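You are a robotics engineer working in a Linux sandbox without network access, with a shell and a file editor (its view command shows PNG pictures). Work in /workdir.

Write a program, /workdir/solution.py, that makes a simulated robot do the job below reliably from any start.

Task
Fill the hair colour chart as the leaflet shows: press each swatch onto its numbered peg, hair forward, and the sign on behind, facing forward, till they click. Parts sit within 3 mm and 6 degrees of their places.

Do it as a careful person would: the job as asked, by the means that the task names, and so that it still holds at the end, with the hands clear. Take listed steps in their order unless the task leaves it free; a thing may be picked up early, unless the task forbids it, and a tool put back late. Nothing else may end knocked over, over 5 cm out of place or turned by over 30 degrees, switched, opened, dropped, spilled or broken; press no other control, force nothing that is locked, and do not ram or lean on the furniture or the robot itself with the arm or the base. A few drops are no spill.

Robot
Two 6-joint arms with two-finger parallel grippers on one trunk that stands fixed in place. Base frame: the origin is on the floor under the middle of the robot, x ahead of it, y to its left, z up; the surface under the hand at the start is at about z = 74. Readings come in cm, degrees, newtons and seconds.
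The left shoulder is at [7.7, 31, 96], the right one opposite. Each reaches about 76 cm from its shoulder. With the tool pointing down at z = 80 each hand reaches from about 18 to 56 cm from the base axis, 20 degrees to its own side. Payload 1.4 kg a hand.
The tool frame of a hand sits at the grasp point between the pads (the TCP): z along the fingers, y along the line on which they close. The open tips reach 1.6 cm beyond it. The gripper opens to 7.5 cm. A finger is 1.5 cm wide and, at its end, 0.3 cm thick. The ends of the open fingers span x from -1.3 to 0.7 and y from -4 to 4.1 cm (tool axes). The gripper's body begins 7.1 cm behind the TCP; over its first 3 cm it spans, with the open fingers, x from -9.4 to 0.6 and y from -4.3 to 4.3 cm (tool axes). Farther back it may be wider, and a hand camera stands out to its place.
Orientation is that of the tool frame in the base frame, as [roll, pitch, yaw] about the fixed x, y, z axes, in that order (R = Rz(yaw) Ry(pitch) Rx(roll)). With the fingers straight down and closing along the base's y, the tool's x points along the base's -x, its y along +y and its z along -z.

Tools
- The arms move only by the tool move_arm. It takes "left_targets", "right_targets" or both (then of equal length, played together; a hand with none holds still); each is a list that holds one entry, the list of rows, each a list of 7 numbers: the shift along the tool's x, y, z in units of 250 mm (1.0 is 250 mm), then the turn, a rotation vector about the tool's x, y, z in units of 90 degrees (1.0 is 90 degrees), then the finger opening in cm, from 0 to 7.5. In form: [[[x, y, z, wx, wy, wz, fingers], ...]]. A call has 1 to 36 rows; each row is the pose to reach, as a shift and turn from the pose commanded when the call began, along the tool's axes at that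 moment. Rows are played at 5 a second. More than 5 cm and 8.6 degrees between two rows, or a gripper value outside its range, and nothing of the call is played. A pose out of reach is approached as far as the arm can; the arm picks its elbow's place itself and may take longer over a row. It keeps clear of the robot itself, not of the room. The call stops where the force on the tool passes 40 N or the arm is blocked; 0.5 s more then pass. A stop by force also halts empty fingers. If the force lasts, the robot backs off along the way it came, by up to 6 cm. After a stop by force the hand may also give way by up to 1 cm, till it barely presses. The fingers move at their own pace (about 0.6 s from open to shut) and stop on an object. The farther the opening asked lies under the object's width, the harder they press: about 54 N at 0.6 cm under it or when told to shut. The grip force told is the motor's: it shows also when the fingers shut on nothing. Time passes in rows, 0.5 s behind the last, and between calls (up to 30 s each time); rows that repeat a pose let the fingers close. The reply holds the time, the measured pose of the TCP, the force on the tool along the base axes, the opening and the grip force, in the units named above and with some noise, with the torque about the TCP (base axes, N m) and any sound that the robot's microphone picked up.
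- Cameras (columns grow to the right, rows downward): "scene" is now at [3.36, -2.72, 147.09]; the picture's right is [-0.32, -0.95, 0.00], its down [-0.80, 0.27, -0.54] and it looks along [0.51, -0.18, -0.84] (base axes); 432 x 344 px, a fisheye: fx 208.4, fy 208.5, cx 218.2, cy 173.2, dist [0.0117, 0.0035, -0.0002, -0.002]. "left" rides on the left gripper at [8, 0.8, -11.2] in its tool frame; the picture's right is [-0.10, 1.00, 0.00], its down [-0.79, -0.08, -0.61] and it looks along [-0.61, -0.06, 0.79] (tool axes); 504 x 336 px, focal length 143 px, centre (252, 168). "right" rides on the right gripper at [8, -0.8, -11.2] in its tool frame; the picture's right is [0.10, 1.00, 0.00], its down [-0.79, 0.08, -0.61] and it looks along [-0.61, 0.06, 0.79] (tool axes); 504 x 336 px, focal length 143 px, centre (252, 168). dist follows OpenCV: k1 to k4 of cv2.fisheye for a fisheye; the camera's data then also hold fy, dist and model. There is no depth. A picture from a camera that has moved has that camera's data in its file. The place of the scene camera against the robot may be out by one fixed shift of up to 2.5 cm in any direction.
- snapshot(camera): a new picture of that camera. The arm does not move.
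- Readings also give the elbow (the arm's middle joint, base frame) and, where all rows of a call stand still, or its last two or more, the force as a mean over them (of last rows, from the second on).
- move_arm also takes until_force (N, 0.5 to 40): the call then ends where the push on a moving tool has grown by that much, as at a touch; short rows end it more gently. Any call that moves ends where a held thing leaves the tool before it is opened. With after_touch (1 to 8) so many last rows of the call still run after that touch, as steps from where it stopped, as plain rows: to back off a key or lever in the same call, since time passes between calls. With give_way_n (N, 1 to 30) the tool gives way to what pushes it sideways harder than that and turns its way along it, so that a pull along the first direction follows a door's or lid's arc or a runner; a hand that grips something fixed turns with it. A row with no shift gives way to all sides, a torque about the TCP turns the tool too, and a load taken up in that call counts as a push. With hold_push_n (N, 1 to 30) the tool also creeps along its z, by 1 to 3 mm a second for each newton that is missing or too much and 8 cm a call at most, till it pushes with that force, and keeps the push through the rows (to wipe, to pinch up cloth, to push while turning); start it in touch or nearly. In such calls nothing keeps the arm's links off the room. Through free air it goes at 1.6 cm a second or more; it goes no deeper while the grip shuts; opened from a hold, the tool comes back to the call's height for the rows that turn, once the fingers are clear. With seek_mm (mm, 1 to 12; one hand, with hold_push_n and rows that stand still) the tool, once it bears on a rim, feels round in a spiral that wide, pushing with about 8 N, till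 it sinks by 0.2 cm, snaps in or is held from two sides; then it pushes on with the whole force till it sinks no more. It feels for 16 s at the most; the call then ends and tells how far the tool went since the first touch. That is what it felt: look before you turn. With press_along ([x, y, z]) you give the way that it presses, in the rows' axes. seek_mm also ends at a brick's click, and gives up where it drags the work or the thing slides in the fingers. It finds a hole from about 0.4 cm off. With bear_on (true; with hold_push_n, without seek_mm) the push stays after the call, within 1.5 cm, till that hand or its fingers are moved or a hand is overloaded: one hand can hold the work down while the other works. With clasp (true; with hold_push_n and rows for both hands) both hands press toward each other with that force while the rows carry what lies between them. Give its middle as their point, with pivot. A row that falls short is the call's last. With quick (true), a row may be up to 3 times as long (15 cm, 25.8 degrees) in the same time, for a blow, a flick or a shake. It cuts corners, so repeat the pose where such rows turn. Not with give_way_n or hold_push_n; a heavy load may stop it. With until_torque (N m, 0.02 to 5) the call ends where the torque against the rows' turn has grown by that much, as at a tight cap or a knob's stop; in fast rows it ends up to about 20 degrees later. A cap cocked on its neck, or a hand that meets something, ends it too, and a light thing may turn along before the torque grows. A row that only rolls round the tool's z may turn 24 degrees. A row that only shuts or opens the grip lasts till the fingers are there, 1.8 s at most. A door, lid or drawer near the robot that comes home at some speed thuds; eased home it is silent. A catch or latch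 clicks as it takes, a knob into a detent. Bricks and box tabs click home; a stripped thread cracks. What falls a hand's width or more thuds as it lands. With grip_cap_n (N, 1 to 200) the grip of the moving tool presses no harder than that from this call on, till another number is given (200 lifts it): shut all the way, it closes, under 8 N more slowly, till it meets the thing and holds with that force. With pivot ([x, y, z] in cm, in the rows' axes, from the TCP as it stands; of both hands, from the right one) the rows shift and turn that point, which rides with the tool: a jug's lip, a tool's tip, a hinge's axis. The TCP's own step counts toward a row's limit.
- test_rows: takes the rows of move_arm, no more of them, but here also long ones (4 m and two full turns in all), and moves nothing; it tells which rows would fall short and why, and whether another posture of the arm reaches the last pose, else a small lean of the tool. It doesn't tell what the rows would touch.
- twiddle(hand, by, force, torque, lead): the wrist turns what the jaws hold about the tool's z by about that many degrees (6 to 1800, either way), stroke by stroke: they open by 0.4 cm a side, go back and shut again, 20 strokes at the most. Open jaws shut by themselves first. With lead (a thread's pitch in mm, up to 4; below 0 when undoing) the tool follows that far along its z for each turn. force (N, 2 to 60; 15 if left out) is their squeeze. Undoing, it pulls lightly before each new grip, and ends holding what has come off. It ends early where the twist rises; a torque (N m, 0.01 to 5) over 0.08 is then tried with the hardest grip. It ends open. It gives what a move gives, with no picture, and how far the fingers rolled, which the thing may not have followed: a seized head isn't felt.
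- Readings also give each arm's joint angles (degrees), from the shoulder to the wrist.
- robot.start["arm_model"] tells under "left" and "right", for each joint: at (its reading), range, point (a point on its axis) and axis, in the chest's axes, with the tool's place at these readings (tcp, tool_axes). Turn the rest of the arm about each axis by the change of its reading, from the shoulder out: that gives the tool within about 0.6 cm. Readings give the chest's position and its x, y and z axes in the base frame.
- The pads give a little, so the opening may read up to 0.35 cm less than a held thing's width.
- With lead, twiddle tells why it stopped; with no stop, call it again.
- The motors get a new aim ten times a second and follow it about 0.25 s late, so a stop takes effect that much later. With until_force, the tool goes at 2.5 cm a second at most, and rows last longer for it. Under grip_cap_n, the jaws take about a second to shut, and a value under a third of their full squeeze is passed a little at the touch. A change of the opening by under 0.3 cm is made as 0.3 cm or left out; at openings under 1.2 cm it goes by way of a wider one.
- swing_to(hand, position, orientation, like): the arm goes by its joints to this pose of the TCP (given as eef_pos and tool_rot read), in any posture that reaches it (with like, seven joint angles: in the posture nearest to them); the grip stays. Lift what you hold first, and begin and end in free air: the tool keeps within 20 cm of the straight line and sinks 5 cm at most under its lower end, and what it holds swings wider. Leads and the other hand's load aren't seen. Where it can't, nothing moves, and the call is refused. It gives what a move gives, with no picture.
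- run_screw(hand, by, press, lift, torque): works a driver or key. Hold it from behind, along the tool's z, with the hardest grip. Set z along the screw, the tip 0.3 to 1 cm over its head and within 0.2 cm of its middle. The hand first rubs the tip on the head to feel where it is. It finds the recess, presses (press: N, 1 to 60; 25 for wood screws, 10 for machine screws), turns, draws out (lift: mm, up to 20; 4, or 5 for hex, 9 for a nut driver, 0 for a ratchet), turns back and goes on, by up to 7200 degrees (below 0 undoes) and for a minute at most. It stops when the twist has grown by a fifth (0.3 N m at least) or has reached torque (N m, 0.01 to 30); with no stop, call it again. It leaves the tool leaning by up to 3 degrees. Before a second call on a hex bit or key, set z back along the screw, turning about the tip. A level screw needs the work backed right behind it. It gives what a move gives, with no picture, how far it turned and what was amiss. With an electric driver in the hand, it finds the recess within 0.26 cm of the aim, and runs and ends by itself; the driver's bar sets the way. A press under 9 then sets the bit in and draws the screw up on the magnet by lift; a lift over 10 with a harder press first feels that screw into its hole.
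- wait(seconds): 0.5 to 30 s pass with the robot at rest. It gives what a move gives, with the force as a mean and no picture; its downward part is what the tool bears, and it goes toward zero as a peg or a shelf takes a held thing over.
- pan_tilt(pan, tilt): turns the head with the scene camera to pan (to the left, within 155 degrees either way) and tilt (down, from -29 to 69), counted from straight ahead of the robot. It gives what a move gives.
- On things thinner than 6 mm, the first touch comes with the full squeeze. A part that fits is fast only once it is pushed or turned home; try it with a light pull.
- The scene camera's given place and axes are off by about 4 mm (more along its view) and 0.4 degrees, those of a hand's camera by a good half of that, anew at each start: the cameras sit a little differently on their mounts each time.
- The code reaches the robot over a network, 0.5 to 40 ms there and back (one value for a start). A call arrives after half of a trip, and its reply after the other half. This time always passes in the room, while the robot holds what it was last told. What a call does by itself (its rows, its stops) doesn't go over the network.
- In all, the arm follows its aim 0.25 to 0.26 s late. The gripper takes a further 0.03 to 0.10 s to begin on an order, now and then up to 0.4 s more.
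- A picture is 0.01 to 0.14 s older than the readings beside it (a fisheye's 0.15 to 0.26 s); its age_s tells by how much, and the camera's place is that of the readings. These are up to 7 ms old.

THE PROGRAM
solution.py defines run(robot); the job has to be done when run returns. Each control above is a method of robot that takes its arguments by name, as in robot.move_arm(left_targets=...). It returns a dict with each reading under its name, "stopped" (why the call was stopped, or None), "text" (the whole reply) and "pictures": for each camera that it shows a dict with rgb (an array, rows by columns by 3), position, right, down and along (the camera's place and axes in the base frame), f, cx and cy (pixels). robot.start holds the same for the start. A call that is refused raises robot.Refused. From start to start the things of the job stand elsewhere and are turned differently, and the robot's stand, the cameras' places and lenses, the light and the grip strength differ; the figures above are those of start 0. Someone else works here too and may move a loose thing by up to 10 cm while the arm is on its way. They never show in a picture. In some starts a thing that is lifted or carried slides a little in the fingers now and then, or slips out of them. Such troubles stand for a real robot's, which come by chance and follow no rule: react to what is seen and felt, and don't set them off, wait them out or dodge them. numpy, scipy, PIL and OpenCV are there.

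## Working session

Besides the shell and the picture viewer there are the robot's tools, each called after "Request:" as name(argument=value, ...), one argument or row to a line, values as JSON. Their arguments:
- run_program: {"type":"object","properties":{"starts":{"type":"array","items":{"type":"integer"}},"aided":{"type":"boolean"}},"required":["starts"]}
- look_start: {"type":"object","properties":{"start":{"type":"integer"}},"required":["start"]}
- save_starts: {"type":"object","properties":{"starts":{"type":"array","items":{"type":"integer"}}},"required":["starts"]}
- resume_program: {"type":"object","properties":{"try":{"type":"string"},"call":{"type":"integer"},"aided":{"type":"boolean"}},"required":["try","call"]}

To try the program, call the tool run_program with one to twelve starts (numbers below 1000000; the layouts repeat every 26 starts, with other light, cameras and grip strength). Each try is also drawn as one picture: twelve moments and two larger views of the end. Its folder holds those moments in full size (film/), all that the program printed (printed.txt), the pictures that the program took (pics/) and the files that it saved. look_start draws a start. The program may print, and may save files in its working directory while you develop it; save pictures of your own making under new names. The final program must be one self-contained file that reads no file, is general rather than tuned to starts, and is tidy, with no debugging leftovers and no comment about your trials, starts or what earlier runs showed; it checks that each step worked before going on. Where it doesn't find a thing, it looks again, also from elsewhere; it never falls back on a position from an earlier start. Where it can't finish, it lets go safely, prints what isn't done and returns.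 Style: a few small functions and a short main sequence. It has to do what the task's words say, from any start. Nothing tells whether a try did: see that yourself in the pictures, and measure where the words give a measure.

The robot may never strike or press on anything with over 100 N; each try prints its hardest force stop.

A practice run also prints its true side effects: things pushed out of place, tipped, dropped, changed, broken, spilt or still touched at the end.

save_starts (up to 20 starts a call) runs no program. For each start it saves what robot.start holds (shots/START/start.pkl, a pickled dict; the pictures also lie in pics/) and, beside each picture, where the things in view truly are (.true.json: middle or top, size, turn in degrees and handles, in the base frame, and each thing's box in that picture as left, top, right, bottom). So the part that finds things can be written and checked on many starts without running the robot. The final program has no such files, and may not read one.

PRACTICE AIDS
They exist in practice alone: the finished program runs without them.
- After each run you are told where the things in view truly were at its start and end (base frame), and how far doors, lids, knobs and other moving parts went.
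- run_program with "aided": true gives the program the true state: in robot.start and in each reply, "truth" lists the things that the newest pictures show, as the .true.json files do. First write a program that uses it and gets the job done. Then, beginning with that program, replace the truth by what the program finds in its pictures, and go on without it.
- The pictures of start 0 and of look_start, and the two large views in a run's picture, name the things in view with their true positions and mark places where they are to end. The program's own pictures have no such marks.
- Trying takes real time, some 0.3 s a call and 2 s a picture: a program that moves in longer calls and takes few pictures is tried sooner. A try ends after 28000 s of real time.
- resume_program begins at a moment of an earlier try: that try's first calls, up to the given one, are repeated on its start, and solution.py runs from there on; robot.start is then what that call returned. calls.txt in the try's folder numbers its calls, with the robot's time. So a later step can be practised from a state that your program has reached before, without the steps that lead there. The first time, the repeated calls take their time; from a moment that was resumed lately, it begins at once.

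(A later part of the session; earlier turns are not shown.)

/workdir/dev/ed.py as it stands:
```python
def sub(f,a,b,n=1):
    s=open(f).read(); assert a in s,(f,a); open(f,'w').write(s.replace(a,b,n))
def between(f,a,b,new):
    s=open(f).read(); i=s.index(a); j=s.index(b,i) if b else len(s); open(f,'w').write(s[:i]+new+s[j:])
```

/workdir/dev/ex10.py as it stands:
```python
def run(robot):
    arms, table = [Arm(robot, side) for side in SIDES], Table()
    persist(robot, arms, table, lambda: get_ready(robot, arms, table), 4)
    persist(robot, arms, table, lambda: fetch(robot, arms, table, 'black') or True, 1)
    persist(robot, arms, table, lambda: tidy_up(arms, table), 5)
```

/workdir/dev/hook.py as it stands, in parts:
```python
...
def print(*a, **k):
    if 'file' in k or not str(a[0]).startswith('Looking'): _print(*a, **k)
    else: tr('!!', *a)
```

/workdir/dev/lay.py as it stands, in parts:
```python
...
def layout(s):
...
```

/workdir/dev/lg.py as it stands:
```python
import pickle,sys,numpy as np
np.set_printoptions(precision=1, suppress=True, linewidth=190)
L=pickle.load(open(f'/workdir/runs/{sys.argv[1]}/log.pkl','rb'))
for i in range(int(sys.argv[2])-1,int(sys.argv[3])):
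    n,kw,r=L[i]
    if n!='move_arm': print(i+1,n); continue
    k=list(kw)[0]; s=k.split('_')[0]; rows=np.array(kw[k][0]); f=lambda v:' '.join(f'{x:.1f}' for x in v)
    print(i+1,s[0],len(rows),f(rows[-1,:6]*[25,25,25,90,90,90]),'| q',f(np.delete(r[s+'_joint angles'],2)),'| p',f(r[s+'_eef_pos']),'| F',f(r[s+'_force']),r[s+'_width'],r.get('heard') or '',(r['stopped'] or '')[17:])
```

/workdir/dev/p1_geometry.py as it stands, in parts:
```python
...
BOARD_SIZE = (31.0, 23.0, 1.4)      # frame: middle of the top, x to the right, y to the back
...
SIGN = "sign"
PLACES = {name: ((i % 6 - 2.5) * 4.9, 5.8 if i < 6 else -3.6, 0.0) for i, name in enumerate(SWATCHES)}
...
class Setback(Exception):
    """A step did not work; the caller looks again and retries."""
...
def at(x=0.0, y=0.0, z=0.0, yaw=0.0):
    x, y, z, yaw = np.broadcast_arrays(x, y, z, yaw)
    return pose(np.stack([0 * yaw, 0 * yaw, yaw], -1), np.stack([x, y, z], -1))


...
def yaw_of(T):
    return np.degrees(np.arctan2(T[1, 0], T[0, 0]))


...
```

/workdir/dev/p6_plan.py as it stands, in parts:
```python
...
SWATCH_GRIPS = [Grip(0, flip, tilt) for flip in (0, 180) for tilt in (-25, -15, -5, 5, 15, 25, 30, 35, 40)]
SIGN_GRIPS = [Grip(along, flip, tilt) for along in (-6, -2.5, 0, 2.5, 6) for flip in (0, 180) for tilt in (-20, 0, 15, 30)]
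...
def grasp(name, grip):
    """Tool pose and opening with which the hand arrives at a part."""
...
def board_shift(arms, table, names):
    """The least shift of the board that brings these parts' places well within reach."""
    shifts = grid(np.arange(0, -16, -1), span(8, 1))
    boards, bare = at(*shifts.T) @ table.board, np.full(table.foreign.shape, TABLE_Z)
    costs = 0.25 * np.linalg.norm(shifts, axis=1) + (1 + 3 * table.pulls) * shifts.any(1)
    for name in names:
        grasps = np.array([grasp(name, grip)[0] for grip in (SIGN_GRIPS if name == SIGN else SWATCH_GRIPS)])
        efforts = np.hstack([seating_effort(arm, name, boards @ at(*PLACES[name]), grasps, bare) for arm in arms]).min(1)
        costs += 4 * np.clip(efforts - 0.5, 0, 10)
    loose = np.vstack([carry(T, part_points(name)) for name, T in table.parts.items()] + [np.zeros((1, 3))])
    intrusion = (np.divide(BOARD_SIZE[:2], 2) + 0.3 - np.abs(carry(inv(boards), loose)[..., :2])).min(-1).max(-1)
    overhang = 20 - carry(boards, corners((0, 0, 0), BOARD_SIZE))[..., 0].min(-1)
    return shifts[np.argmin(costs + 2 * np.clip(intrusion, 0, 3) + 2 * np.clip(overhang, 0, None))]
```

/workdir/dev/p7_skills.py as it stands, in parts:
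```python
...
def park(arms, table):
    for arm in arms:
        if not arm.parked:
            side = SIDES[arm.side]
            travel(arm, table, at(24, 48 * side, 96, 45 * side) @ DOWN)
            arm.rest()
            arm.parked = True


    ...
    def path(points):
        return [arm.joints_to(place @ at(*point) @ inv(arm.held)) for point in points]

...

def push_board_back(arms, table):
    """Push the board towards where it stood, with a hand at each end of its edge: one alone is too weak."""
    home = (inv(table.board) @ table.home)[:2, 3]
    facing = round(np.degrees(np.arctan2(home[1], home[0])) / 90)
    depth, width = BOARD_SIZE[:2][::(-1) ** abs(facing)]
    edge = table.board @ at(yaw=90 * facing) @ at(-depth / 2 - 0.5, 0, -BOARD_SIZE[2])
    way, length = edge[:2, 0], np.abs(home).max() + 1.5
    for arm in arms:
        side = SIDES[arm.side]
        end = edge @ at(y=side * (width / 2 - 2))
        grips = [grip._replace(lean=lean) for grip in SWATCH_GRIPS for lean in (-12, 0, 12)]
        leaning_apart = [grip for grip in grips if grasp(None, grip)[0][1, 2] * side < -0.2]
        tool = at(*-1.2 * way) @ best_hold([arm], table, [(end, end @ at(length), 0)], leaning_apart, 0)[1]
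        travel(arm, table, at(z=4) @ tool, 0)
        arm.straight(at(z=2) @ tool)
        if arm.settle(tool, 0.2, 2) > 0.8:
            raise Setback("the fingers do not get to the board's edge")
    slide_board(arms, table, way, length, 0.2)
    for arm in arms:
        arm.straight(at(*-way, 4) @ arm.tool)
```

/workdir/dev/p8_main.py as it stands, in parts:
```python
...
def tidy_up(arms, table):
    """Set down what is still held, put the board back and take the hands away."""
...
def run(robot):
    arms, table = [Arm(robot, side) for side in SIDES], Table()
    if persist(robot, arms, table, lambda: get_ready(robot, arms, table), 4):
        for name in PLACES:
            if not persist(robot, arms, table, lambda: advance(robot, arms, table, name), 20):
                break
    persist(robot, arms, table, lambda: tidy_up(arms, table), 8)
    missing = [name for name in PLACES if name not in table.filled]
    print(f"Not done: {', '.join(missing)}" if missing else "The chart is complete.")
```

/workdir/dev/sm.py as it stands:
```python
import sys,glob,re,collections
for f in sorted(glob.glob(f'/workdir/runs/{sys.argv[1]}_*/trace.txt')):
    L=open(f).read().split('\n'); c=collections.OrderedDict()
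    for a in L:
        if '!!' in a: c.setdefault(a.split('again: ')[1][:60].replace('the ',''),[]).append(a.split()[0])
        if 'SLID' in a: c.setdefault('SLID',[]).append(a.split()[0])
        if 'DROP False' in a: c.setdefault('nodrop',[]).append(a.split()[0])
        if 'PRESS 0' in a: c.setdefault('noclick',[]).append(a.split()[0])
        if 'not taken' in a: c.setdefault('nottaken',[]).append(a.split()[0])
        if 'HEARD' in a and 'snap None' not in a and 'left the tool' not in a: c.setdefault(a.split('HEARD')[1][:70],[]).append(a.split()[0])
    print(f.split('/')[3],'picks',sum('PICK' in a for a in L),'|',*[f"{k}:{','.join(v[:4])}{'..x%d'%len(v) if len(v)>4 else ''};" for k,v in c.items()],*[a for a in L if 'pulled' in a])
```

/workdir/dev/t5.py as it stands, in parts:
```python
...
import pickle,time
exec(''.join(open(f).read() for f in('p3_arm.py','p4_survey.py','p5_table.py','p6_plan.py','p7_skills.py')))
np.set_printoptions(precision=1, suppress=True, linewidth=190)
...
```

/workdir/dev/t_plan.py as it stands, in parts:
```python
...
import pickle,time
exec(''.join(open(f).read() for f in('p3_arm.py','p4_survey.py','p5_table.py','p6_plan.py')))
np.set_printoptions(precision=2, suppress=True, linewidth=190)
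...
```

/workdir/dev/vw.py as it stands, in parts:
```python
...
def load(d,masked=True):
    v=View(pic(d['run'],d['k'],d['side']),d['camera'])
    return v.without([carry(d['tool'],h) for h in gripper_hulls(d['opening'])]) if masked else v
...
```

```bash
cd /workdir/dev; python3 sm.py 022
```

```text
022_start0 picks 0 |  None stopped in row 2 (right hand): the arm was blocked; the commande:137; 78 BOARD pulled [0. 0.] 0 [-8.  0.] 114 BOARD pulled [-7.9  0.1] 2 148 BOARD pulled [-6.5  0.5] 3
022_start15 picks 0 | 81 BOARD pulled [ 0. -0.] 0 [-6.  2.] 112 BOARD pulled [-6.   2.3] 1
022_start21 picks 0 | board is out of reach:154,157,160,163; 81 BOARD pulled [0. 0.] 0 [-9.  2.] 117 BOARD pulled [-9.2  1.8] 0 154 BOARD pulled [-3.   3.8] -1 157 BOARD pulled [-3.   3.8] -1 160 BOARD pulled [-3.   3.9] -1 163 BOARD pulled [-3.   3.8] -1
```

```bash
cd /workdir/dev; cat > /tmp/e.py <<'EOF'
import sys; sys.path.insert(0,'/workdir/dev')
from ed import *
f='p7_skills.py'
between(f,'def push_board_back(','    for arm in arms:\n        side','''def push_board_back(arms, table):
    """Push the board to where it stood, with a hand at each end of its near edge: one alone is too weak."""
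    facing = round(-yaw_of(table.board) / 90)
    depth, width = BOARD_SIZE[:2][::(-1) ** abs(facing)]
    edge = table.board @ at(yaw=90 * facing) @ at(-depth / 2 - 0.5, 0, -BOARD_SIZE[2])
    way = edge[:2, 0]
    length = (table.home - table.board)[:2, 3] @ way + 1.8
    if length < 3:
        raise Setback("the board has gone sideways")
''')
f='p6_plan.py'
sub(f,'''    for name in names:
        grasps = np.array([grasp(name, grip)[0] for grip in (SIGN_GRIPS if name == SIGN else SWATCH_GRIPS)])
''','''    costs += np.clip(np.abs(shifts @ table.board[:2, :2]).min(1) - 2.5, 0, None)       # it is pushed back square to an edge
    for name in names:
        grasps = np.array([grasp(name, grip)[0] for grip in (SIGN_GRIPS if name == SIGN else SWATCH_GRIPS)])
''')
f='p8_main.py'
sub(f,'[0] > 4\n','[0] > 4.3\n')
sub(f,'tidy_up(arms, table), 8)','tidy_up(arms, table), 5)')
EOF
python3 /tmp/e.py; ./mk.sh p[1-8]_*.py hook.py; python3 t_plan.py 0 3 21 25 10
```

```text
0 3 [-9. -1.] bla:L15 che:R40 cop:L5L5 gol:R5 pla:L25R15 sla:R-25 che:L40l-16s10R-5 ros:L5R5 vio:R5 ink:R30 tea:L5R5 mos:R25 sig:R0l45
3 3 [-8.  3.] bla:L40l8L5 che:R30 cop:L-15 gol:R25 pla:L15 sla:R25L-15 che:L40R5 ros:L5L5 vio:R5 ink:R15R5 tea:L-15 mos:R25 sig:R30l30a2.5L0
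21 4 [-10.  -1.] bla:L15L5 che:R30 cop:L15L5 gol:R30 pla:L40L5 sla:R25L15 che:L35R5 ros:L5 vio:R5 ink:R15l-8 tea:L5L25 mos:R15L30 sig:R30l55a2.5L0
25 3 [-8.  0.] bla:L25L5 che:R15 cop:L-5 gol:R15 pla:L30L5 sla:R25 che:L25R-5 ros:L5L5 vio:R5R5 ink:R15 tea:L-15 mos:R5 sig:R0l25a-2.5
10 3 [-4.  2.] bla:L30 che:R30 cop:L5 gol:R5L5 pla:L25 sla:R5L5 che:L15 ros:L-5 vio:R15 ink:R25 tea:L5 mos:L-5l-8 sig:R0l20a2.5L0
```

Request:
run_program(
  starts=[9,10,11,12,14,15,16,17],
  aided=true,
)

```text
start 9: the program ran to its end; ended at 1260 s after 729 calls; force stops 1, the hardest at 40 N; side effects: none; picture: runs/023_start9/film.png
truly, at the start (base frame, cm): colour chart board middle [41.8, -4.8, 75.1], turned -10.0 degrees; rose pink hair swatch middle [43.6, 15.5, 74.9], turned -70.0 degrees; copper hair swatch middle [35.0, 22.9, 74.9], turned -105.0 degrees; teal hair swatch middle [42.0, 29.5, 74.9], turned -80.0 degrees; platinum hair swatch middle [58.2, 15.8, 74.9], turned -136.0 degrees; cherry red hair swatch middle [50.7, 23.6, 74.9], turned -83.0 degrees; black hair swatch middle [61.7, 34.2, 74.9], turned -92.0 degrees; moss green hair swatch middle [47.6, -24.8, 74.9], turned -66.0 degrees; golden hair swatch middle [32.8, -29.3, 74.9], turned -91.0 degrees; violet hair swatch middle [36.0, -42.3, 74.9], turned -93.0 degrees; chestnut hair swatch middle [57.6, -26.1, 74.9], turned 128.0 degrees; ink blue hair swatch middle [56.4, -33.8, 74.9], turned -69.0 degrees; slate grey hair swatch middle [51.0, -41.9, 74.9], turned -77.0 degrees; hair colour sign middle [65.7, -32.1, 77.4], turned -82.0 degrees
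truly, at the end (base frame, cm): colour chart board middle [41.8, -4.8, 75.1], turned -10.0 degrees; rose pink hair swatch middle [34.9, -27.3, 74.5], turned 42.0 degrees; copper hair swatch middle [39.9, -1.4, 76.3], turned -11.0 degrees; teal hair swatch middle [42.0, 29.5, 74.9], turned -80.0 degrees; platinum hair swatch middle [49.6, -3.2, 76.3], turned -11.0 degrees; cherry red hair swatch middle [28.6, -8.8, 76.3], turned -12.0 degrees; black hair swatch middle [30.3, 0.4, 76.3], turned -10.0 degrees; moss green hair swatch middle [47.6, -24.8, 74.9], turned -66.0 degrees; golden hair swatch middle [44.7, -2.3, 76.3], turned -11.0 degrees; violet hair swatch middle [36.0, -42.3, 74.9], turned -93.0 degrees; chestnut hair swatch middle [35.2, -0.5, 76.3], turned -10.0 degrees; ink blue hair swatch middle [56.4, -33.8, 74.9], turned -69.0 degrees; slate grey hair swatch middle [54.4, -4.1, 76.3], turned -10.0 degrees; hair colour sign middle [65.7, -32.1, 77.4], turned -82.0 degrees
Not done: rose pink, violet, ink blue, teal, moss green, sign

start 10: the program ran to its end; ended at 944 s after 655 calls; force stops 0; side effects: none; picture: runs/023_start10/film.png
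truly, at the start (base frame, cm): colour chart board middle [45.7, 10.9, 75.1], turned -17.0 degrees; rose pink hair swatch middle [42.1, 30.0, 74.9], turned -83.0 degrees; copper hair swatch middle [42.3, 35.7, 74.9], turned -91.0 degrees; teal hair swatch middle [35.9, 43.2, 74.9], turned -54.0 degrees; platinum hair swatch middle [56.8, 31.8, 74.9], turned -106.0 degrees; cherry red hair swatch middle [53.4, 39.6, 74.9], turned -85.0 degrees; black hair swatch middle [59.6, 48.3, 74.9], turned -67.0 degrees; moss green hair swatch middle [37.0, -10.2, 74.9], turned -64.0 degrees; golden hair swatch middle [47.1, -14.0, 74.9], turned 109.0 degrees; violet hair swatch middle [39.9, -23.7, 74.9], turned 11.0 degrees; chestnut hair swatch middle [57.7, -9.2, 74.9], turned -95.0 degrees; ink blue hair swatch middle [54.8, -17.2, 74.9], turned 2.0 degrees; slate grey hair swatch middle [51.8, -28.9, 74.9], turned -75.0 degrees; hair colour sign middle [64.9, -16.7, 77.4], turned -93.0 degrees
truly, at the end (base frame, cm): colour chart board middle [43.6, 10.2, 75.1], turned -17.0 degrees; rose pink hair swatch middle [34.8, 6.1, 76.3], turned -17.0 degrees; copper hair swatch middle [42.2, 13.7, 76.3], turned -17.0 degrees; teal hair swatch middle [48.9, 1.9, 76.3], turned -16.0 degrees; platinum hair swatch middle [51.6, 10.9, 76.3], turned -17.0 degrees; cherry red hair swatch middle [30.1, 7.5, 76.3], turned -17.0 degrees; black hair swatch middle [32.7, 16.6, 76.3], turned -18.0 degrees; moss green hair swatch middle [53.5, 0.5, 76.3], turned -17.0 degrees; golden hair swatch middle [46.8, 12.3, 76.3], turned -17.0 degrees; violet hair swatch middle [39.5, 4.7, 76.3], turned -16.0 degrees; chestnut hair swatch middle [37.5, 15.1, 76.3], turned -16.0 degrees; ink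 blue hair swatch middle [44.2, 3.3, 76.3], turned -17.0 degrees; slate grey hair swatch middle [56.2, 9.5, 76.3], turned -17.0 degrees; hair colour sign middle [46.5, 19.6, 78.8], turned -17.0 degrees
The chart is complete.

start 11: the program ran to its end; ended at 987 s after 663 calls; force stops 0; side effects: none; picture: runs/023_start11/film.png
truly, at the start (base frame, cm): colour chart board middle [42.7, -1.7, 75.1], turned 175.0 degrees; rose pink hair swatch middle [47.5, 14.8, 74.9], turned -98.0 degrees; copper hair swatch middle [33.1, 22.1, 74.9], turned -120.0 degrees; teal hair swatch middle [46.5, 29.6, 74.9], turned -62.0 degrees; platinum hair swatch middle [66.0, 19.4, 74.9], turned -75.0 degrees; cherry red hair swatch middle [64.1, 26.6, 74.9], turned -77.0 degrees; black hair swatch middle [63.7, 35.5, 74.9], turned -17.0 degrees; moss green hair swatch middle [47.8, -20.8, 74.9], turned -88.0 degrees; golden hair swatch middle [46.6, -26.8, 74.9], turned -84.0 degrees; violet hair swatch middle [44.0, -38.1, 74.9], turned -88.0 degrees; chestnut hair swatch middle [64.5, -19.2, 74.9], turned -61.0 degrees; ink blue hair swatch middle [59.7, -27.2, 74.9], turned -62.0 degrees; slate grey hair swatch middle [56.7, -38.1, 74.9], turned -88.0 degrees; hair colour sign middle [76.4, -24.7, 77.4], turned -69.0 degrees
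truly, at the end (base frame, cm): colour chart board middle [40.4, -0.7, 75.1], turned 175.0 degrees; rose pink hair swatch middle [48.3, 5.1, 76.3], turned 174.0 degrees; copper hair swatch middle [42.6, -3.9, 76.3], turned 175.0 degrees; teal hair swatch middle [33.6, 6.3, 76.3], turned 176.0 degrees; platinum hair swatch middle [32.8, -3.1, 76.3], turned 176.0 degrees; cherry red hair swatch middle [53.2, 4.7, 76.3], turned 174.0 degrees; black hair swatch middle [52.4, -4.7, 76.3], turned 174.0 degrees; moss green hair swatch middle [28.7, 6.7, 76.3], turned 176.0 degrees; golden hair swatch middle [37.6, -3.5, 76.3], turned 176.0 degrees; violet hair swatch middle [43.4, 5.5, 76.3], turned 173.0 degrees; chestnut hair swatch middle [47.5, -4.3, 76.3], turned 174.0 degrees; ink blue hair swatch middle [38.4, 5.9, 76.3], turned 176.0 degrees; slate grey hair swatch middle [27.9, -2.6, 76.3], turned 176.0 degrees; hair colour sign middle [39.6, -10.6, 78.8], turned 175.0 degrees
The chart is complete.

start 12: the program ran to its end; ended at 931 s after 620 calls; force stops 0; side effects: none; picture: runs/023_start12/film.png
truly, at the start (base frame, cm): colour chart board middle [43.9, 6.6, 75.1], turned 169.0 degrees; rose pink hair swatch middle [40.4, 27.1, 74.9], turned -97.0 degrees; copper hair swatch middle [43.7, 33.7, 74.9], turned -85.0 degrees; teal hair swatch middle [43.7, 43.3, 74.9], turned -84.0 degrees; platinum hair swatch middle [59.6, 26.7, 74.9], turned -93.0 degrees; cherry red hair swatch middle [63.2, 33.0, 74.9], turned -115.0 degrees; black hair swatch middle [53.8, 39.1, 74.9], turned -71.0 degrees; moss green hair swatch middle [39.3, -11.8, 74.9], turned -78.0 degrees; golden hair swatch middle [42.7, -21.0, 74.9],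 turned -70.0 degrees; violet hair swatch middle [41.5, -28.3, 74.9], turned -62.0 degrees; chestnut hair swatch middle [57.3, -14.7, 74.9], turned -86.0 degrees; ink blue hair swatch middle [54.9, -22.8, 74.9], turned -36.0 degrees; slate grey hair swatch middle [52.3, -32.4, 74.9], turned -88.0 degrees; hair colour sign middle [67.6, -17.9, 77.4], turned -83.0 degrees
truly, at the end (base frame, cm): colour chart board middle [41.3, 6.5, 75.1], turned 168.0 degrees; rose pink hair swatch middle [49.8, 11.2, 76.3], turned 168.0 degrees; copper hair swatch middle [43.0, 3.1, 76.3], turned 169.0 degrees; teal hair swatch middle [35.5, 14.3, 76.3], turned 167.0 degrees; platinum hair swatch middle [33.5, 5.1, 76.3], turned 169.0 degrees; cherry red hair swatch middle [54.6, 10.2, 76.3], turned 168.0 degrees; black hair swatch middle [52.7, 1.0, 76.3], turned 168.0 degrees; moss green hair swatch middle [30.7, 15.3, 76.3], turned 168.0 degrees; golden hair swatch middle [38.3, 4.1, 76.3], turned 168.0 degrees; violet hair swatch middle [45.0, 12.3, 76.3], turned 169.0 degrees; chestnut hair swatch middle [47.8, 2.0, 76.3], turned 169.0 degrees; ink blue hair swatch middle [40.2, 13.3, 76.3], turned 169.0 degrees; slate grey hair swatch middle [28.7, 6.1, 76.3], turned 169.0 degrees; hair colour sign middle [39.3, -3.2, 78.8], turned 168.0 degrees
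The chart is complete.

start 14: the program ran to its end; ended at 831 s after 585 calls; force stops 0; side effects: none; picture: runs/023_start14/film.png
truly, at the start (base frame, cm): colour chart board middle [50.7, -1.8, 75.1], turned -92.0 degrees; rose pink hair swatch middle [37.9, 20.4, 74.9], turned -89.0 degrees; copper hair swatch middle [38.9, 27.3, 74.9], turned -90.0 degrees; teal hair swatch middle [39.5, 33.3, 74.9], turned -100.0 degrees; platinum hair swatch middle [61.8, 19.0, 74.9], turned -103.0 degrees; cherry red hair swatch middle [48.9, 20.3, 74.9], turned -75.0 degrees; black hair swatch middle [50.0, 27.7, 74.9], turned -90.0 degrees; moss green hair swatch middle [37.7, -21.9, 74.9], turned -90.0 degrees; golden hair swatch middle [44.9, -27.2, 74.9], turned -105.0 degrees; violet hair swatch middle [45.7, -39.8, 74.9], turned -106.0 degrees; chestnut hair swatch middle [58.6, -22.1, 74.9], turned -66.0 degrees; ink blue hair swatch middle [57.2, -28.6, 74.9], turned -79.0 degrees; slate grey hair swatch middle [55.6, -38.0, 74.9], turned -62.0 degrees; hair colour sign middle [65.7, -26.9, 77.4], turned -91.0 degrees
truly, at the end (base frame, cm): colour chart board middle [51.8, -4.6, 75.1], turned -93.0 degrees; rose pink hair swatch middle [45.8, 3.0, 76.3], turned -93.0 degrees; copper hair swatch middle [54.9, -2.4, 76.3], turned -93.0 degrees; teal hair swatch middle [45.0, -11.7, 76.3], turned -93.0 degrees; platinum hair swatch middle [54.4, -12.1, 76.3], turned -93.0 degrees; cherry red hair swatch middle [46.0, 8.0, 76.3], turned -94.0 degrees; black hair swatch middle [55.4, 7.4, 76.3], turned -93.0 degrees; moss green hair swatch middle [44.8, -16.5, 76.3], turned -93.0 degrees; golden hair swatch middle [54.7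, -7.2, 76.3], turned -93.0 degrees; violet hair swatch middle [45.5, -1.9, 76.3], turned -93.0 degrees; chestnut hair swatch middle [55.2, 2.6, 76.3], turned -94.0 degrees; ink blue hair swatch middle [45.3, -6.8, 76.3], turned -93.0 degrees; slate grey hair swatch middle [54.1, -17.1, 76.3], turned -93.0 degrees; hair colour sign middle [61.7, -5.1, 78.8], turned -93.0 degrees
The chart is complete.

start 15: the program ran to its end; ended at 883 s after 604 calls; force stops 0; side effects: none; picture: runs/023_start15/film.png
truly, at the start (base frame, cm): colour chart board middle [53.5, 4.0, 75.1], turned -88.0 degrees; rose pink hair swatch middle [44.3, 25.9, 74.9], turned -81.0 degrees; copper hair swatch middle [45.5, 31.0, 74.9], turned 91.0 degrees; teal hair swatch middle [39.7, 41.2, 74.9], turned -90.0 degrees; platinum hair swatch middle [54.7, 25.0, 74.9], turned -52.0 degrees; cherry red hair swatch middle [56.5, 32.9, 74.9], turned -100.0 degrees; black hair swatch middle [54.2, 44.2, 74.9], turned -75.0 degrees; moss green hair swatch middle [46.7, -16.5, 74.9], turned -82.0 degrees; golden hair swatch middle [36.2, -20.9, 74.9], turned -117.0 degrees; violet hair swatch middle [35.5, -31.8, 74.9], turned -76.0 degrees; chestnut hair swatch middle [60.9, -17.7, 74.9], turned -90.0 degrees; ink blue hair swatch middle [45.8, -23.3, 74.9], turned -66.0 degrees; slate grey hair swatch middle [60.6, -25.4, 74.9], turned -153.0 degrees; hair colour sign middle [74.0, -20.7, 77.4], turned -70.0 degrees
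truly, at the end (base frame, cm): colour chart board middle [54.2, 6.7, 75.1], turned -88.0 degrees; rose pink hair swatch middle [47.5, 13.8, 76.3], turned -87.0 degrees; copper hair swatch middle [57.1, 9.2, 76.3], turned -88.0 degrees; teal hair swatch middle [48.1, -0.9, 76.3], turned -88.0 degrees; platinum hair swatch middle [57.5, -0.5, 76.3], turned -88.0 degrees; cherry red hair swatch middle [47.3, 18.7, 76.3], turned -88.0 degrees; black hair swatch middle [56.7, 19.0, 76.3], turned -88.0 degrees; moss green hair swatch middle [48.3, -5.8, 76.3], turned -88.0 degrees; golden hair swatch middle [57.3, 4.4, 76.3], turned -89.0 degrees; violet hair swatch middle [47.7, 8.9, 76.3], turned -88.0 degrees; chestnut hair swatch middle [56.9, 14.1, 76.3], turned -86.0 degrees; ink blue hair swatch middle [47.9, 4.0, 76.3], turned -88.0 degrees; slate grey hair swatch middle [57.6, -5.4, 76.3], turned -88.0 degrees; hair colour sign middle [64.1, 7.1, 78.8], turned -88.0 degrees
The chart is complete.

start 16: the program ran to its end; ended at 902 s after 605 calls; force stops 0; side effects: none; picture: runs/023_start16/film.png
truly, at the start (base frame, cm): colour chart board middle [37.8, -5.4, 75.1], turned -178.0 degrees; rose pink hair swatch middle [39.0, 14.8, 74.9], turned -84.0 degrees; copper hair swatch middle [35.3, 23.3, 74.9], turned -66.0 degrees; teal hair swatch middle [35.4, 34.9, 74.9], turned -93.0 degrees; platinum hair swatch middle [49.8, 17.2, 74.9], turned -132.0 degrees; cherry red hair swatch middle [50.0, 25.3, 74.9], turned -61.0 degrees; black hair swatch middle [59.8, 38.4, 74.9], turned 55.0 degrees; moss green hair swatch middle [44.7, -21.6, 74.9], turned -86.0 degrees; golden hair swatch middle [45.1, -27.4, 74.9],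 turned -79.0 degrees; violet hair swatch middle [46.1, -36.8, 74.9], turned -60.0 degrees; chestnut hair swatch middle [63.0, -18.5, 74.9], turned -115.0 degrees; ink blue hair swatch middle [57.1, -29.6, 74.9], turned -82.0 degrees; slate grey hair swatch middle [57.8, -35.7, 74.9], turned -83.0 degrees; hair colour sign middle [71.8, -21.8, 77.4], turned -84.0 degrees
truly, at the end (base frame, cm): colour chart board middle [37.8, -5.4, 75.1], turned -178.0 degrees; rose pink hair swatch middle [44.9, 1.2, 76.3], turned -177.0 degrees; copper hair swatch middle [40.3, -8.3, 76.3], turned -177.0 degrees; teal hair swatch middle [30.2, 0.8, 76.3], turned -178.0 degrees; platinum hair swatch middle [30.6, -8.6, 76.3], turned -179.0 degrees; cherry red hair swatch middle [49.8, 1.4, 76.3], turned -177.0 degrees; black hair swatch middle [50.1, -8.0, 76.3], turned -178.0 degrees; moss green hair swatch middle [25.4, 0.6, 76.3], turned -179.0 degrees; golden hair swatch middle [35.5, -8.5, 76.3], turned -179.0 degrees; violet hair swatch middle [40.0, 1.1, 76.3], turned -178.0 degrees; chestnut hair swatch middle [45.2, -8.2, 76.3], turned -178.0 degrees; ink blue hair swatch middle [35.1, 0.9, 76.3], turned -178.0 degrees; slate grey hair swatch middle [25.6, -8.8, 76.3], turned -177.0 degrees; hair colour sign middle [38.1, -15.3, 78.8], turned -178.0 degrees
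The chart is complete.

start 17: the program ran to its end; ended at 1025 s after 652 calls; force stops 0; side effects: none; picture: runs/023_start17/film.png
truly, at the start (base frame, cm): colour chart board middle [43.5, 2.4, 75.1], turned -10.0 degrees; rose pink hair swatch middle [42.0, 20.7, 74.9], turned -79.0 degrees; copper hair swatch middle [37.1, 27.0, 74.9], turned -90.0 degrees; teal hair swatch middle [43.1, 36.9, 74.9], turned -48.0 degrees; platinum hair swatch middle [53.5, 21.8, 74.9], turned 108.0 degrees; cherry red hair swatch middle [48.8, 28.9, 74.9], turned -94.0 degrees; black hair swatch middle [53.0, 38.5, 74.9], turned 123.0 degrees; moss green hair swatch middle [42.5, -18.6, 74.9], turned -102.0 degrees; golden hair swatch middle [40.9, -28.8, 74.9], turned -101.0 degrees; violet hair swatch middle [50.3, -40.1, 74.9], turned -85.0 degrees; chestnut hair swatch middle [57.5, -15.6, 74.9], turned -74.0 degrees; ink blue hair swatch middle [53.6, -28.9, 74.9], turned 104.0 degrees; slate grey hair swatch middle [53.4, -34.7, 74.9], turned -91.0 degrees; hair colour sign middle [68.3, -27.4, 77.4], turned -111.0 degrees
truly, at the end (base frame, cm): colour chart board middle [40.0, 2.4, 75.1], turned -11.0 degrees; rose pink hair swatch middle [31.6, -2.5, 76.3], turned -10.0 degrees; copper hair swatch middle [38.2, 5.8, 76.3], turned -10.0 degrees; teal hair swatch middle [46.1, -5.3, 76.3], turned -10.0 degrees; platinum hair swatch middle [47.8, 4.0, 76.3], turned -11.0 degrees; cherry red hair swatch middle [26.8, -1.6, 76.3], turned -12.0 degrees; black hair swatch middle [28.5, 7.6, 76.3], turned -10.0 degrees; moss green hair swatch middle [50.8, -6.1, 76.3], turned -11.0 degrees; golden hair swatch middle [42.9, 4.9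, 76.3], turned -11.0 degrees; violet hair swatch middle [36.4, -3.4, 76.3], turned -11.0 degrees; chestnut hair swatch middle [33.3, 6.7, 76.3], turned -11.0 degrees; ink blue hair swatch middle [41.3, -4.4, 76.3], turned -9.0 degrees; slate grey hair swatch middle [52.7, 3.1, 76.3], turned -9.0 degrees; hair colour sign middle [41.8, 12.1, 78.8], turned -10.0 degrees
The chart is complete.
```

```bash
cd /workdir/dev; python3 sm.py 023
```

```text
023_start10 picks 19 | SLID:182;  None stopped in row 2 (left hand): the arm was blocked (hand on somet:642; 80 BOARD pulled [0. 0.] 0 [-4.  0.] 615 BOARD pulled [-4.5 -0.2] 0
023_start11 picks 22 | nottaken:112; 81 BOARD pulled [-0. -0.] 0 [-2.  1.]
023_start12 picks 19 | 80 BOARD pulled [-0. -0.] 0 [-2.  0.]
023_start14 picks 16 | fingers missed peg:89; platinum has been moved:268; 80 BOARD pulled [-0.  0.] 0 [-4. -2.] 96 BOARD pulled [0. 0.] 0 [-4. -2.] 548 BOARD pulled [-4.5 -2.5] 0
023_start15 picks 17 | nottaken:306; 81 BOARD pulled [-0. -0.] 0 [-6.  2.] 565 BOARD pulled [-6.5  2.4] 1
023_start16 picks 20 |
023_start17 picks 18 | nodrop:288,296,303,310..x5; 81 BOARD pulled [-0.  0.] 0 [-3.  0.]
023_start9 picks 19 | nodrop:412,423,430,440..x24; rose pink is not where it was:449;  None stopped in row 1 (right hand): the force on the tool passed its :714; right arm was stopped: stopped in row 1 (right hand): th:714; right arm was stopped: stopped in row 22 (right hand): t:722;
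```

```bash
cd /workdir/dev; awk '$1>=360 && $1<=520' ../runs/023_start9/trace.txt | cut -c1-170; tail -12 ../runs/023_start9/trace.txt | cut -c1-170; cat t1.py
```

```text
360   match 0.85 best 0.85 0
360  load share 1.00/262 [ 0. -0. -0.  0. -0.  0.] 2.53 
360  place share 0.99/236 [-0.04 -0.02 -0.01 -0.04 -0.01  1.46] true[-0.04  0.07  1.5  -2.  ] tilt 0
361  DROP True calls 1 [ 0.17 -0.13 -0.    0.01  0.07  0.11]
364    HEARD snap None
365  PRESS 1 calls 4 [ 0.55 -0.02 -0.09  0.04  0.1   0.02]
367 PICK rose pink left (0, 0, 5, 0, 0)
370  part share 1.00/30 [ 0.94 -0.04  0.07 -0.03]
373  part2 share 1.00/30 [-0.69  0.03 -0.03  0.  ]
379  held 2.53 [ 0.34  0.    0.   -0.    0.17  0.18]
379 STAGE rose pink [36. 12.] 150
385 PICK rose pink left (0, 180, 5, 0, 0)
389  part share 1.00/30 [ 0.89  0.04 -0.08 -0.05]
392  part2 share 1.00/30 [-0.35  0.   -0.05 -0.03]
398  held 2.53 [-0.07 -0.    0.    0.   -0.02  0.13]
398 SEAT rose pink
402   match 0.11 best 0.16 -10
402  load share 1.00/30 [-0.  0. -0. -0.  0. -0.] 2.47 
402  place share 0.97/238 [ 1.75  2.09  1.06 -1.35  0.69  4.12] true[-1.65  6.78  1.5   2.  ] tilt 131
409   match 0.09 best 0.23 -6
409  load share 0.97/238 [-0.  0. -0. -0.  0. -0.] 2.48 
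409  place share 0.98/226 [-0.37  2.97  0.73 -1.32 -0.23  2.02] true[-1.96  6.54  0.6   5.  ] tilt 153
412  DROP False calls 3 [ 0.54  3.31  0.93 -1.76  0.12  0.64]
420   match 0.06 best 0.23 -13
420  load share 0.98/226 [-0.  0. -0. -0.  0. -0.] 2.48 
420  place share 0.97/222 [ 0.46  0.81  0.   -0.48  0.08  1.69] true[-0.7   7.15  0.8   2.  ] tilt 163
423  DROP False calls 3 [ 0.3   0.75  0.55 -0.49 -0.02  1.23]
427   match 0.46 best 0.46 -2
427  load share 0.97/222 [-0.  0. -0. -0.  0. -0.] 2.48 
427  place share 0.98/223 [-0.1   0.12  0.17  0.16  0.27  1.76] true[0.11 7.49 1.2  1.  ] tilt 167
430  DROP False calls 3 [ 0.45 -0.57  0.27  0.08  0.15  1.29]
437   match 0.1 best 0.23 -13
437  load share 0.98/223 [-0.  0. -0. -0.  0. -0.] 2.48 
437  place share 0.98/221 [ 0.35  0.42  0.04 -0.13 -0.01  1.39] true[-0.11  7.24  0.9   0.  ] tilt 169
440  DROP False calls 3 [ 0.2  -0.15  0.5  -0.12  0.12  1.11]
441 STAGE rose pink [36. 12.] 90
446 PICK rose pink left (0, 180, 5, 0, 0)
449   SETBACK in find_part the rose pink is not where it was share 0.98/221
449 !! Looking again: the rose pink is not where it was
456 survey [42.59 -4.56] -11 missing [] off ['rose pink']
456 PICK rose pink right (0, 0, 15, 0, 0)
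460  part share 0.97/29 [-0.15  0.05 -0.35  0.12]
463  part2 share 0.87/26 [-0.5   0.   -0.14  0.04]
469  held 2.53 [ 0.47 -0.    0.    0.    0.07  0.07]
469 SEAT rose pink
472   match 0.61 best 0.61 0
472  load share 0.87/26 [ 0.  0. -0. -0. -0.  0.] 2.53 
472  place share 0.98/265 [ 0.32 -0.5  -0.31  0.07  0.15  3.81] true[ -0.14  -5.09   3.4  178.  ] tilt 170
475   match 0.67 best 0.67 0
475  load share 0.98/265 [ 0.  0. -0. -0. -0.  0.] 2.53 
475  place share 0.98/236 [-0.22 -0.04 -0.05 -0.13 -0.09  1.56] true[ -0.25  -5.32   1.1  179.  ] tilt 171
478  DROP False calls 3 [-0.22 -0.31 -0.09  0.   -0.06  0.78]
482   match 0.67 best 0.67 0
482  load share 0.98/236 [ 0.  0. -0. -0. -0.  0.] 2.53 
482  place share 0.99/241 [ 0.22 -0.16 -0.12  0.02  0.08  1.65] true[ -0.17  -5.21   1.2  179.  ] tilt 170
485  DROP False calls 3 [ 0.08 -0.29 -0.25  0.1   0.05  0.79]
489   match 0.66 best 0.66 0
489  load share 0.99/241 [ 0.  0. -0. -0. -0.  0.] 2.53 
489  place share 0.98/243 [ 0.07 -0.23 -0.05  0.11  0.25  1.7 ] true[ -0.01  -4.98   1.3  179.  ] tilt 170
492  DROP False calls 3 [-0.25 -0.24 -0.08  0.01 -0.08  0.81]
496   match 0.64 best 0.64 0
496  load share 0.98/243 [ 0.  0. -0. -0. -0.  0.] 2.52 
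496  place share 0.99/240 [ 0.29 -0.24 -0.22  0.04 -0.15  1.55] true[ -0.14  -5.41   1.1  179.  ] tilt 170
499  DROP False calls 3 [ 0.17 -0.57 -0.14  0.16  0.05  0.79]
500 STAGE rose pink [ 33. -18.] 0
505 PICK rose pink right (0, 0, 5, 0, 0)
508  part share 0.97/29 [-0.73 -0.01  0.08  0.17]
511  part2 share 0.90/27 [ 0.72 -0.01 -0.02  0.1 ]
520  held 2.55 [ 0.23  0.    0.   -0.    0.18  0.08]
520 SEAT rose pink
707  place share 1.00/240 [ 0.28 -0.24 -0.13  0.1  -0.07  1.66] true[   0.11   -5.37    1.1  -180.  ] tilt 170
710  DROP False calls 3 [ 0.34 -0.5  -0.23  0.1   0.17  0.95]
711 STAGE rose pink [ 33. -18.] 0
714    HEARD None stopped in row 1 (right hand): the force on the tool passed its limit at 40 N (the readings are from after the stop); the commanded pose is now the meas
714   SETBACK in set_down the right arm was stopped: stopped in row 1 (right hand): the force on the tool passed its limit at 40 N (the readings are from after the stop);
714 !! Looking again: the right arm was stopped: stopped in row 1 (right hand): the force on the tool passed its limit at 40 N (the readings are from after the stop); the
721 survey [42.59 -4.56] -11 missing ['rose pink'] off []
721 STAGE rose pink [ 33. -18.] 0
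722    HEARD None stopped in row 22 (right hand): the held thing left the tool; the commanded pose is now the measured one
722   SETBACK in set_down the right arm was stopped: stopped in row 22 (right hand): the held thing left the tool; the commanded pose is now the measured one share 0.87/3
722 !! Looking again: the right arm was stopped: stopped in row 22 (right hand): the held thing left the tool; the commanded pose is now the measured one
729 survey [42.59 -4.56] -11 missing [] off ['rose pink']
from vw import *
# t1.py half run:n,n ...
ims=[]; half=int(sys.argv[1])
for a in sys.argv[2:]:
  run,ns=a.split(':'); ns=[int(n) for n in ns.split(',')]
  for d in views(run):
    if d['n'] in ns:
        v=load(d); name=d['load'] or d['name']
        if name is None: continue
        T=d['tool']@d['held'] if d['load'] else d['parts'][name]; E=part_edges(name,v.eye(T))
        ims.append(crop(v,T,[(T,E,(255,0,0))],half,380/(2*half+1),f"{run[4:]} {d['n']} {name}",gain=1.3))
sheet(ims,4)
```

```bash
cd /workdir/dev; python3 lg.py 023_start9 395 403; python3 - <<'EOF'
import pickle,numpy as np
np.set_printoptions(precision=1, suppress=True, linewidth=190)
L=pickle.load(open('/workdir/runs/023_start9/log.pkl','rb'))
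for i in (397,398,399):
    n,kw,r=L[i]; print(i+1,n); 
    if n=='move_arm': print((np.array(list(kw.values())[0][0])[:,:6]*[25,25,25,90,90,90])[::3])
EOF
cat t7.py; python3 t7.py 023_start9:397,402,409,460,463,472; cat ../runs/02[03]_*/trace.txt | grep match | awk '{printf "%.1f\n",$3}' | sort | uniq -c | tr '\n' ';'
```

```text
395 l 4 0.0 -0.3 -0.5 0.6 0.0 -0.3 | q 25.9 33.5 115.2 32.1 91.4 87.6 | p 34.8 11.6 76.1 | F -1.1 0.1 -0.7 2.55  
396 l 1 0.0 0.0 0.0 -0.1 0.0 0.0 | q 25.9 33.5 115.2 32.1 91.4 87.6 | p 34.8 11.6 76.1 | F 0.6 -0.5 0.7 2.53  
397 snapshot
398 l 3 -0.4 -0.3 -4.1 0.8 -0.0 -0.4 | q 25.6 28.3 113.7 38.9 91.3 87.5 | p 34.7 11.8 79.5 | F -0.6 0.1 -0.8 2.53  
399 l 36 13.2 -4.6 -3.3 9.4 4.3 137.6 | q 49.6 44.7 73.8 60.4 85.1 -25.3 | p 33.2 -1.3 84.2 | F 0.3 1.9 1.6 2.48  
400 l 13 -4.4 -0.2 2.5 0.6 -1.3 24.1 | q 54.3 52.9 64.0 62.3 82.4 -44.0 | p 32.8 -5.9 81.8 | F -1.0 0.6 2.1 2.47  
401 l 1 0.6 -1.2 -0.8 2.0 1.6 -1.7 | q 54.3 52.9 64.2 62.4 82.3 -44.0 | p 32.7 -5.8 81.8 | F 0.6 -2.3 -0.6 2.47  
402 snapshot
403 l 2 0.3 1.5 3.3 -1.4 -0.8 1.0 | q 54.3 53.7 65.9 58.6 81.3 -43.9 | p 32.7 -6.3 80.3 | F -1.3 -4.0 4.9 2.48  
398 move_arm
[[-0.1 -0.4 -1.7  0.8 -0.   0.1]]
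399 move_arm
[[  0.5   0.3  -0.9   0.1   0.4   4. ]
 [  1.8   0.8  -2.7   0.5   1.1  15.5]
 [  2.9   0.8  -2.2  -0.4   1.9  26.6]
 [  4.   -0.3  -1.5   0.9   2.2  37.5]
 [  4.9  -0.2  -3.    1.5   2.7  48.3]
 [  5.7   0.   -3.5   1.5   3.3  58.9]
 [  6.5  -0.4  -3.7   2.3   3.7  69.1]
 [  7.3  -0.8  -3.8   3.1   3.9  79.1]
 [  8.1  -1.3  -3.9   3.9   4.2  88.6]
 [  8.9  -1.8  -4.    4.8   4.3  97.8]
 [ 10.5  -2.8  -4.1   6.5   4.5 114.6]
 [ 12.3  -4.4  -3.3   9.    3.7 129.2]]
400 move_arm
[[-0.5 -0.1  0.1  0.2 -0.1  3.8]
 [-1.8 -0.5  0.2  0.6 -0.5 13.3]
 [-3.7 -0.3  2.   0.5 -1.4 20. ]
 [-4.5 -0.2  2.8  0.6 -1.5 23.6]
 [-4.4 -0.2  2.5  0.6 -1.3 24.1]]
from vw import *
ims=[]
for a in sys.argv[1:]:
  run,ns=a.split(':')
  for d in views(run):
    if str(d['n']) in ns.split(','):
        im=np.ascontiguousarray(np.clip(load(d).rgb,0,255).astype(np.uint8)[::-1,::-1,::-1]); cv2.putText(im,f"{run} {d['n']}",(2,12),0,.5,(0,255,255)); ims.append(im)
sheet(ims,3)
      8 0.1;      4 0.2;      2 0.3;      5 0.4;      8 0.5;     16 0.6;     38 0.7;    113 0.8;    175 0.9;     19 1.0;
```

View /tmp/a.png

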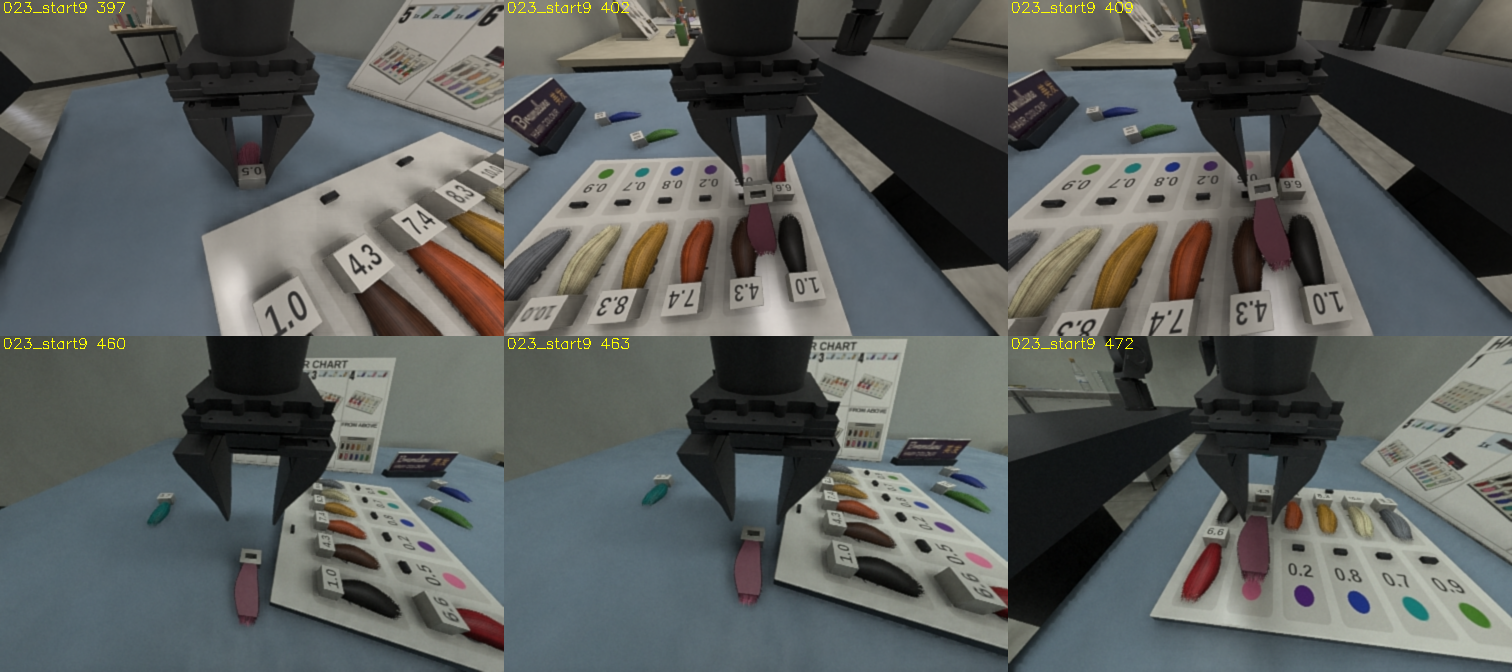

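```bash
cd /workdir/runs; for f in 02[03]_*/trace.txt; do awk -v f=${f%/*} '/match/{m=$3;b=$5;k=$6} / place /{ if (m<0.55) {i=index($0,"true"); print f,$1,m,b,k,substr($0,i)} }' $f; done | cut -c1-120
```

```text
020_start2 280 0.47 0.47 0 true[-0.2  -0.31  3.5   2.  ] tilt 0
020_start2 283 0.43 0.43 2 true[-0.1  -0.01  1.4   2.  ] tilt 0
020_start3 368 0.14 0.27 -8 true[ 0.56 -0.05  1.5   0.  ] tilt 25
020_start3 375 0.2 0.58 -10 true[0.4  0.54 0.5  0.  ] tilt 8
020_start3 553 0.53 0.53 0 true[ 0.2   0.02  3.5  -1.  ] tilt 0
020_start3 556 0.5 0.5 -1 true[ 0.09  0.11  1.4  -1.  ] tilt 0
020_start6 178 0.21 0.21 0 true[-0.15  0.32  1.6   2.  ] tilt 4
023_start10 182 0.32 0.43 -3 true[ 0.55  0.26  3.1  -1.  ] tilt 16
023_start12 120 0.47 0.47 1 true[ 0.26 -0.42  3.2  -0.  ] tilt 1
023_start12 127 0.43 0.43 1 true[-0.48  0.14  2.3  -0.  ] tilt 2
023_start12 365 0.33 0.33 0 true[ 0.01  0.04  1.5  -0.  ] tilt 1
023_start12 557 0.53 0.53 0 true[ 0.02 -0.08  1.5  -1.  ] tilt 0
023_start12 606 0.53 0.53 0 true[ 0.07  0.34  3.2  -0.  ] tilt 0
023_start12 611 0.53 0.53 0 true[-0.02 -0.19  1.6  -0.  ] tilt 1
023_start15 223 0.48 0.48 0 true[-0.2  -0.14  3.8   0.  ] tilt 0
023_start15 226 0.44 0.44 0 true[-0.11 -0.24  1.7   0.  ] tilt 0
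023_start16 202 0.38 0.38 0 true[0.11 0.1  1.4  1.  ] tilt 0
023_start16 330 0.54 0.54 0 true[ 0.01 -0.26  3.5   2.  ] tilt 0
023_start16 336 0.39 0.39 0 true[0.17 0.04 1.4  1.  ] tilt 0
023_start17 279 0.11 0.24 -5 true[ 0.06 -0.28  2.2  -0.  ] tilt 14
023_start17 285 0.12 0.28 -5 true[ 0.16  0.25  0.9  -0.  ] tilt 14
023_start17 293 0.15 0.26 -5 true[ 0.04  0.33  0.7  -0.  ] tilt 11
023_start17 300 0.2 0.23 -5 true[-0.23  0.68  0.8  -0.  ] tilt 10
023_start17 307 0.19 0.24 5 true[-0.29 -0.04  0.6  -0.  ] tilt 10
023_start9 402 0.11 0.16 -10 true[-1.65  6.78  1.5   2.  ] tilt 131
023_start9 409 0.09 0.23 -6 true[-1.96  6.54  0.6   5.  ] tilt 153
023_start9 420 0.06 0.23 -13 true[-0.7   7.15  0.8   2.  ] tilt 163
023_start9 427 0.46 0.46 -2 true[0.11 7.49 1.2  1.  ] tilt 167
023_start9 437 0.1 0.23 -13 true[-0.11  7.24  0.9   0.  ] tilt 169
```

```bash
cd /workdir/dev
python3 - <<'EOF'
from lay import *
L=layout(7); print(L['sign_t']); print([k for k in L]); print({k:v for k,v in L.items() if isinstance(v,dict) and k!='sign_t'})
for n in PLACES: print(n, L[n][:2,3].round(1), round(yaw_of(L[n])))
import glob
fs=sorted(glob.glob('/workdir/shots/7/pics/*.png')); print(fs)
im=cv2.imread([f for f in fs if 'scene' in f][0]); cv2.imwrite('/tmp/a.png',cv2.resize(im,None,fx=2.5,fy=2.5,interpolation=cv2.INTER_CUBIC))
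EOF
```

```text
{'name': 'hair colour sign', 'centre': [72.2, -18.0, 74.8], 'size': [17.0, 2.2, 6.8], 'yaw': 60.0, 'tilt': 100, 'foot_top_z': [73.2, 76.5], 'box': [86, 231, 137, 248]}
['board', 'rose pink', 'copper', 'teal', 'platinum', 'cherry red', 'black', 'moss green', 'golden', 'violet', 'chestnut', 'ink blue', 'slate grey', 'sign', 'sign_t']
{}
black [64.8 38.4] -102
chestnut [ 61.2 -22.8] -102
copper [43.5 27.7] -96
golden [ 42.5 -28.6] -101
platinum [63.1 20.2] -106
slate grey [ 50.8 -38.8] -127
cherry red [63.8 27.8] -94
rose pink [48.4 23. ] -79
violet [ 39.5 -36.4] -86
ink blue [ 61.9 -28.8] -98
teal [46.5 34.1] -80
moss green [ 50.  -19.7] -65
sign [ 72.2 -18. ] 60
['/workdir/shots/7/pics/000_left.png', '/workdir/shots/7/pics/000_right.png', '/workdir/shots/7/pics/000_scene.png']
```

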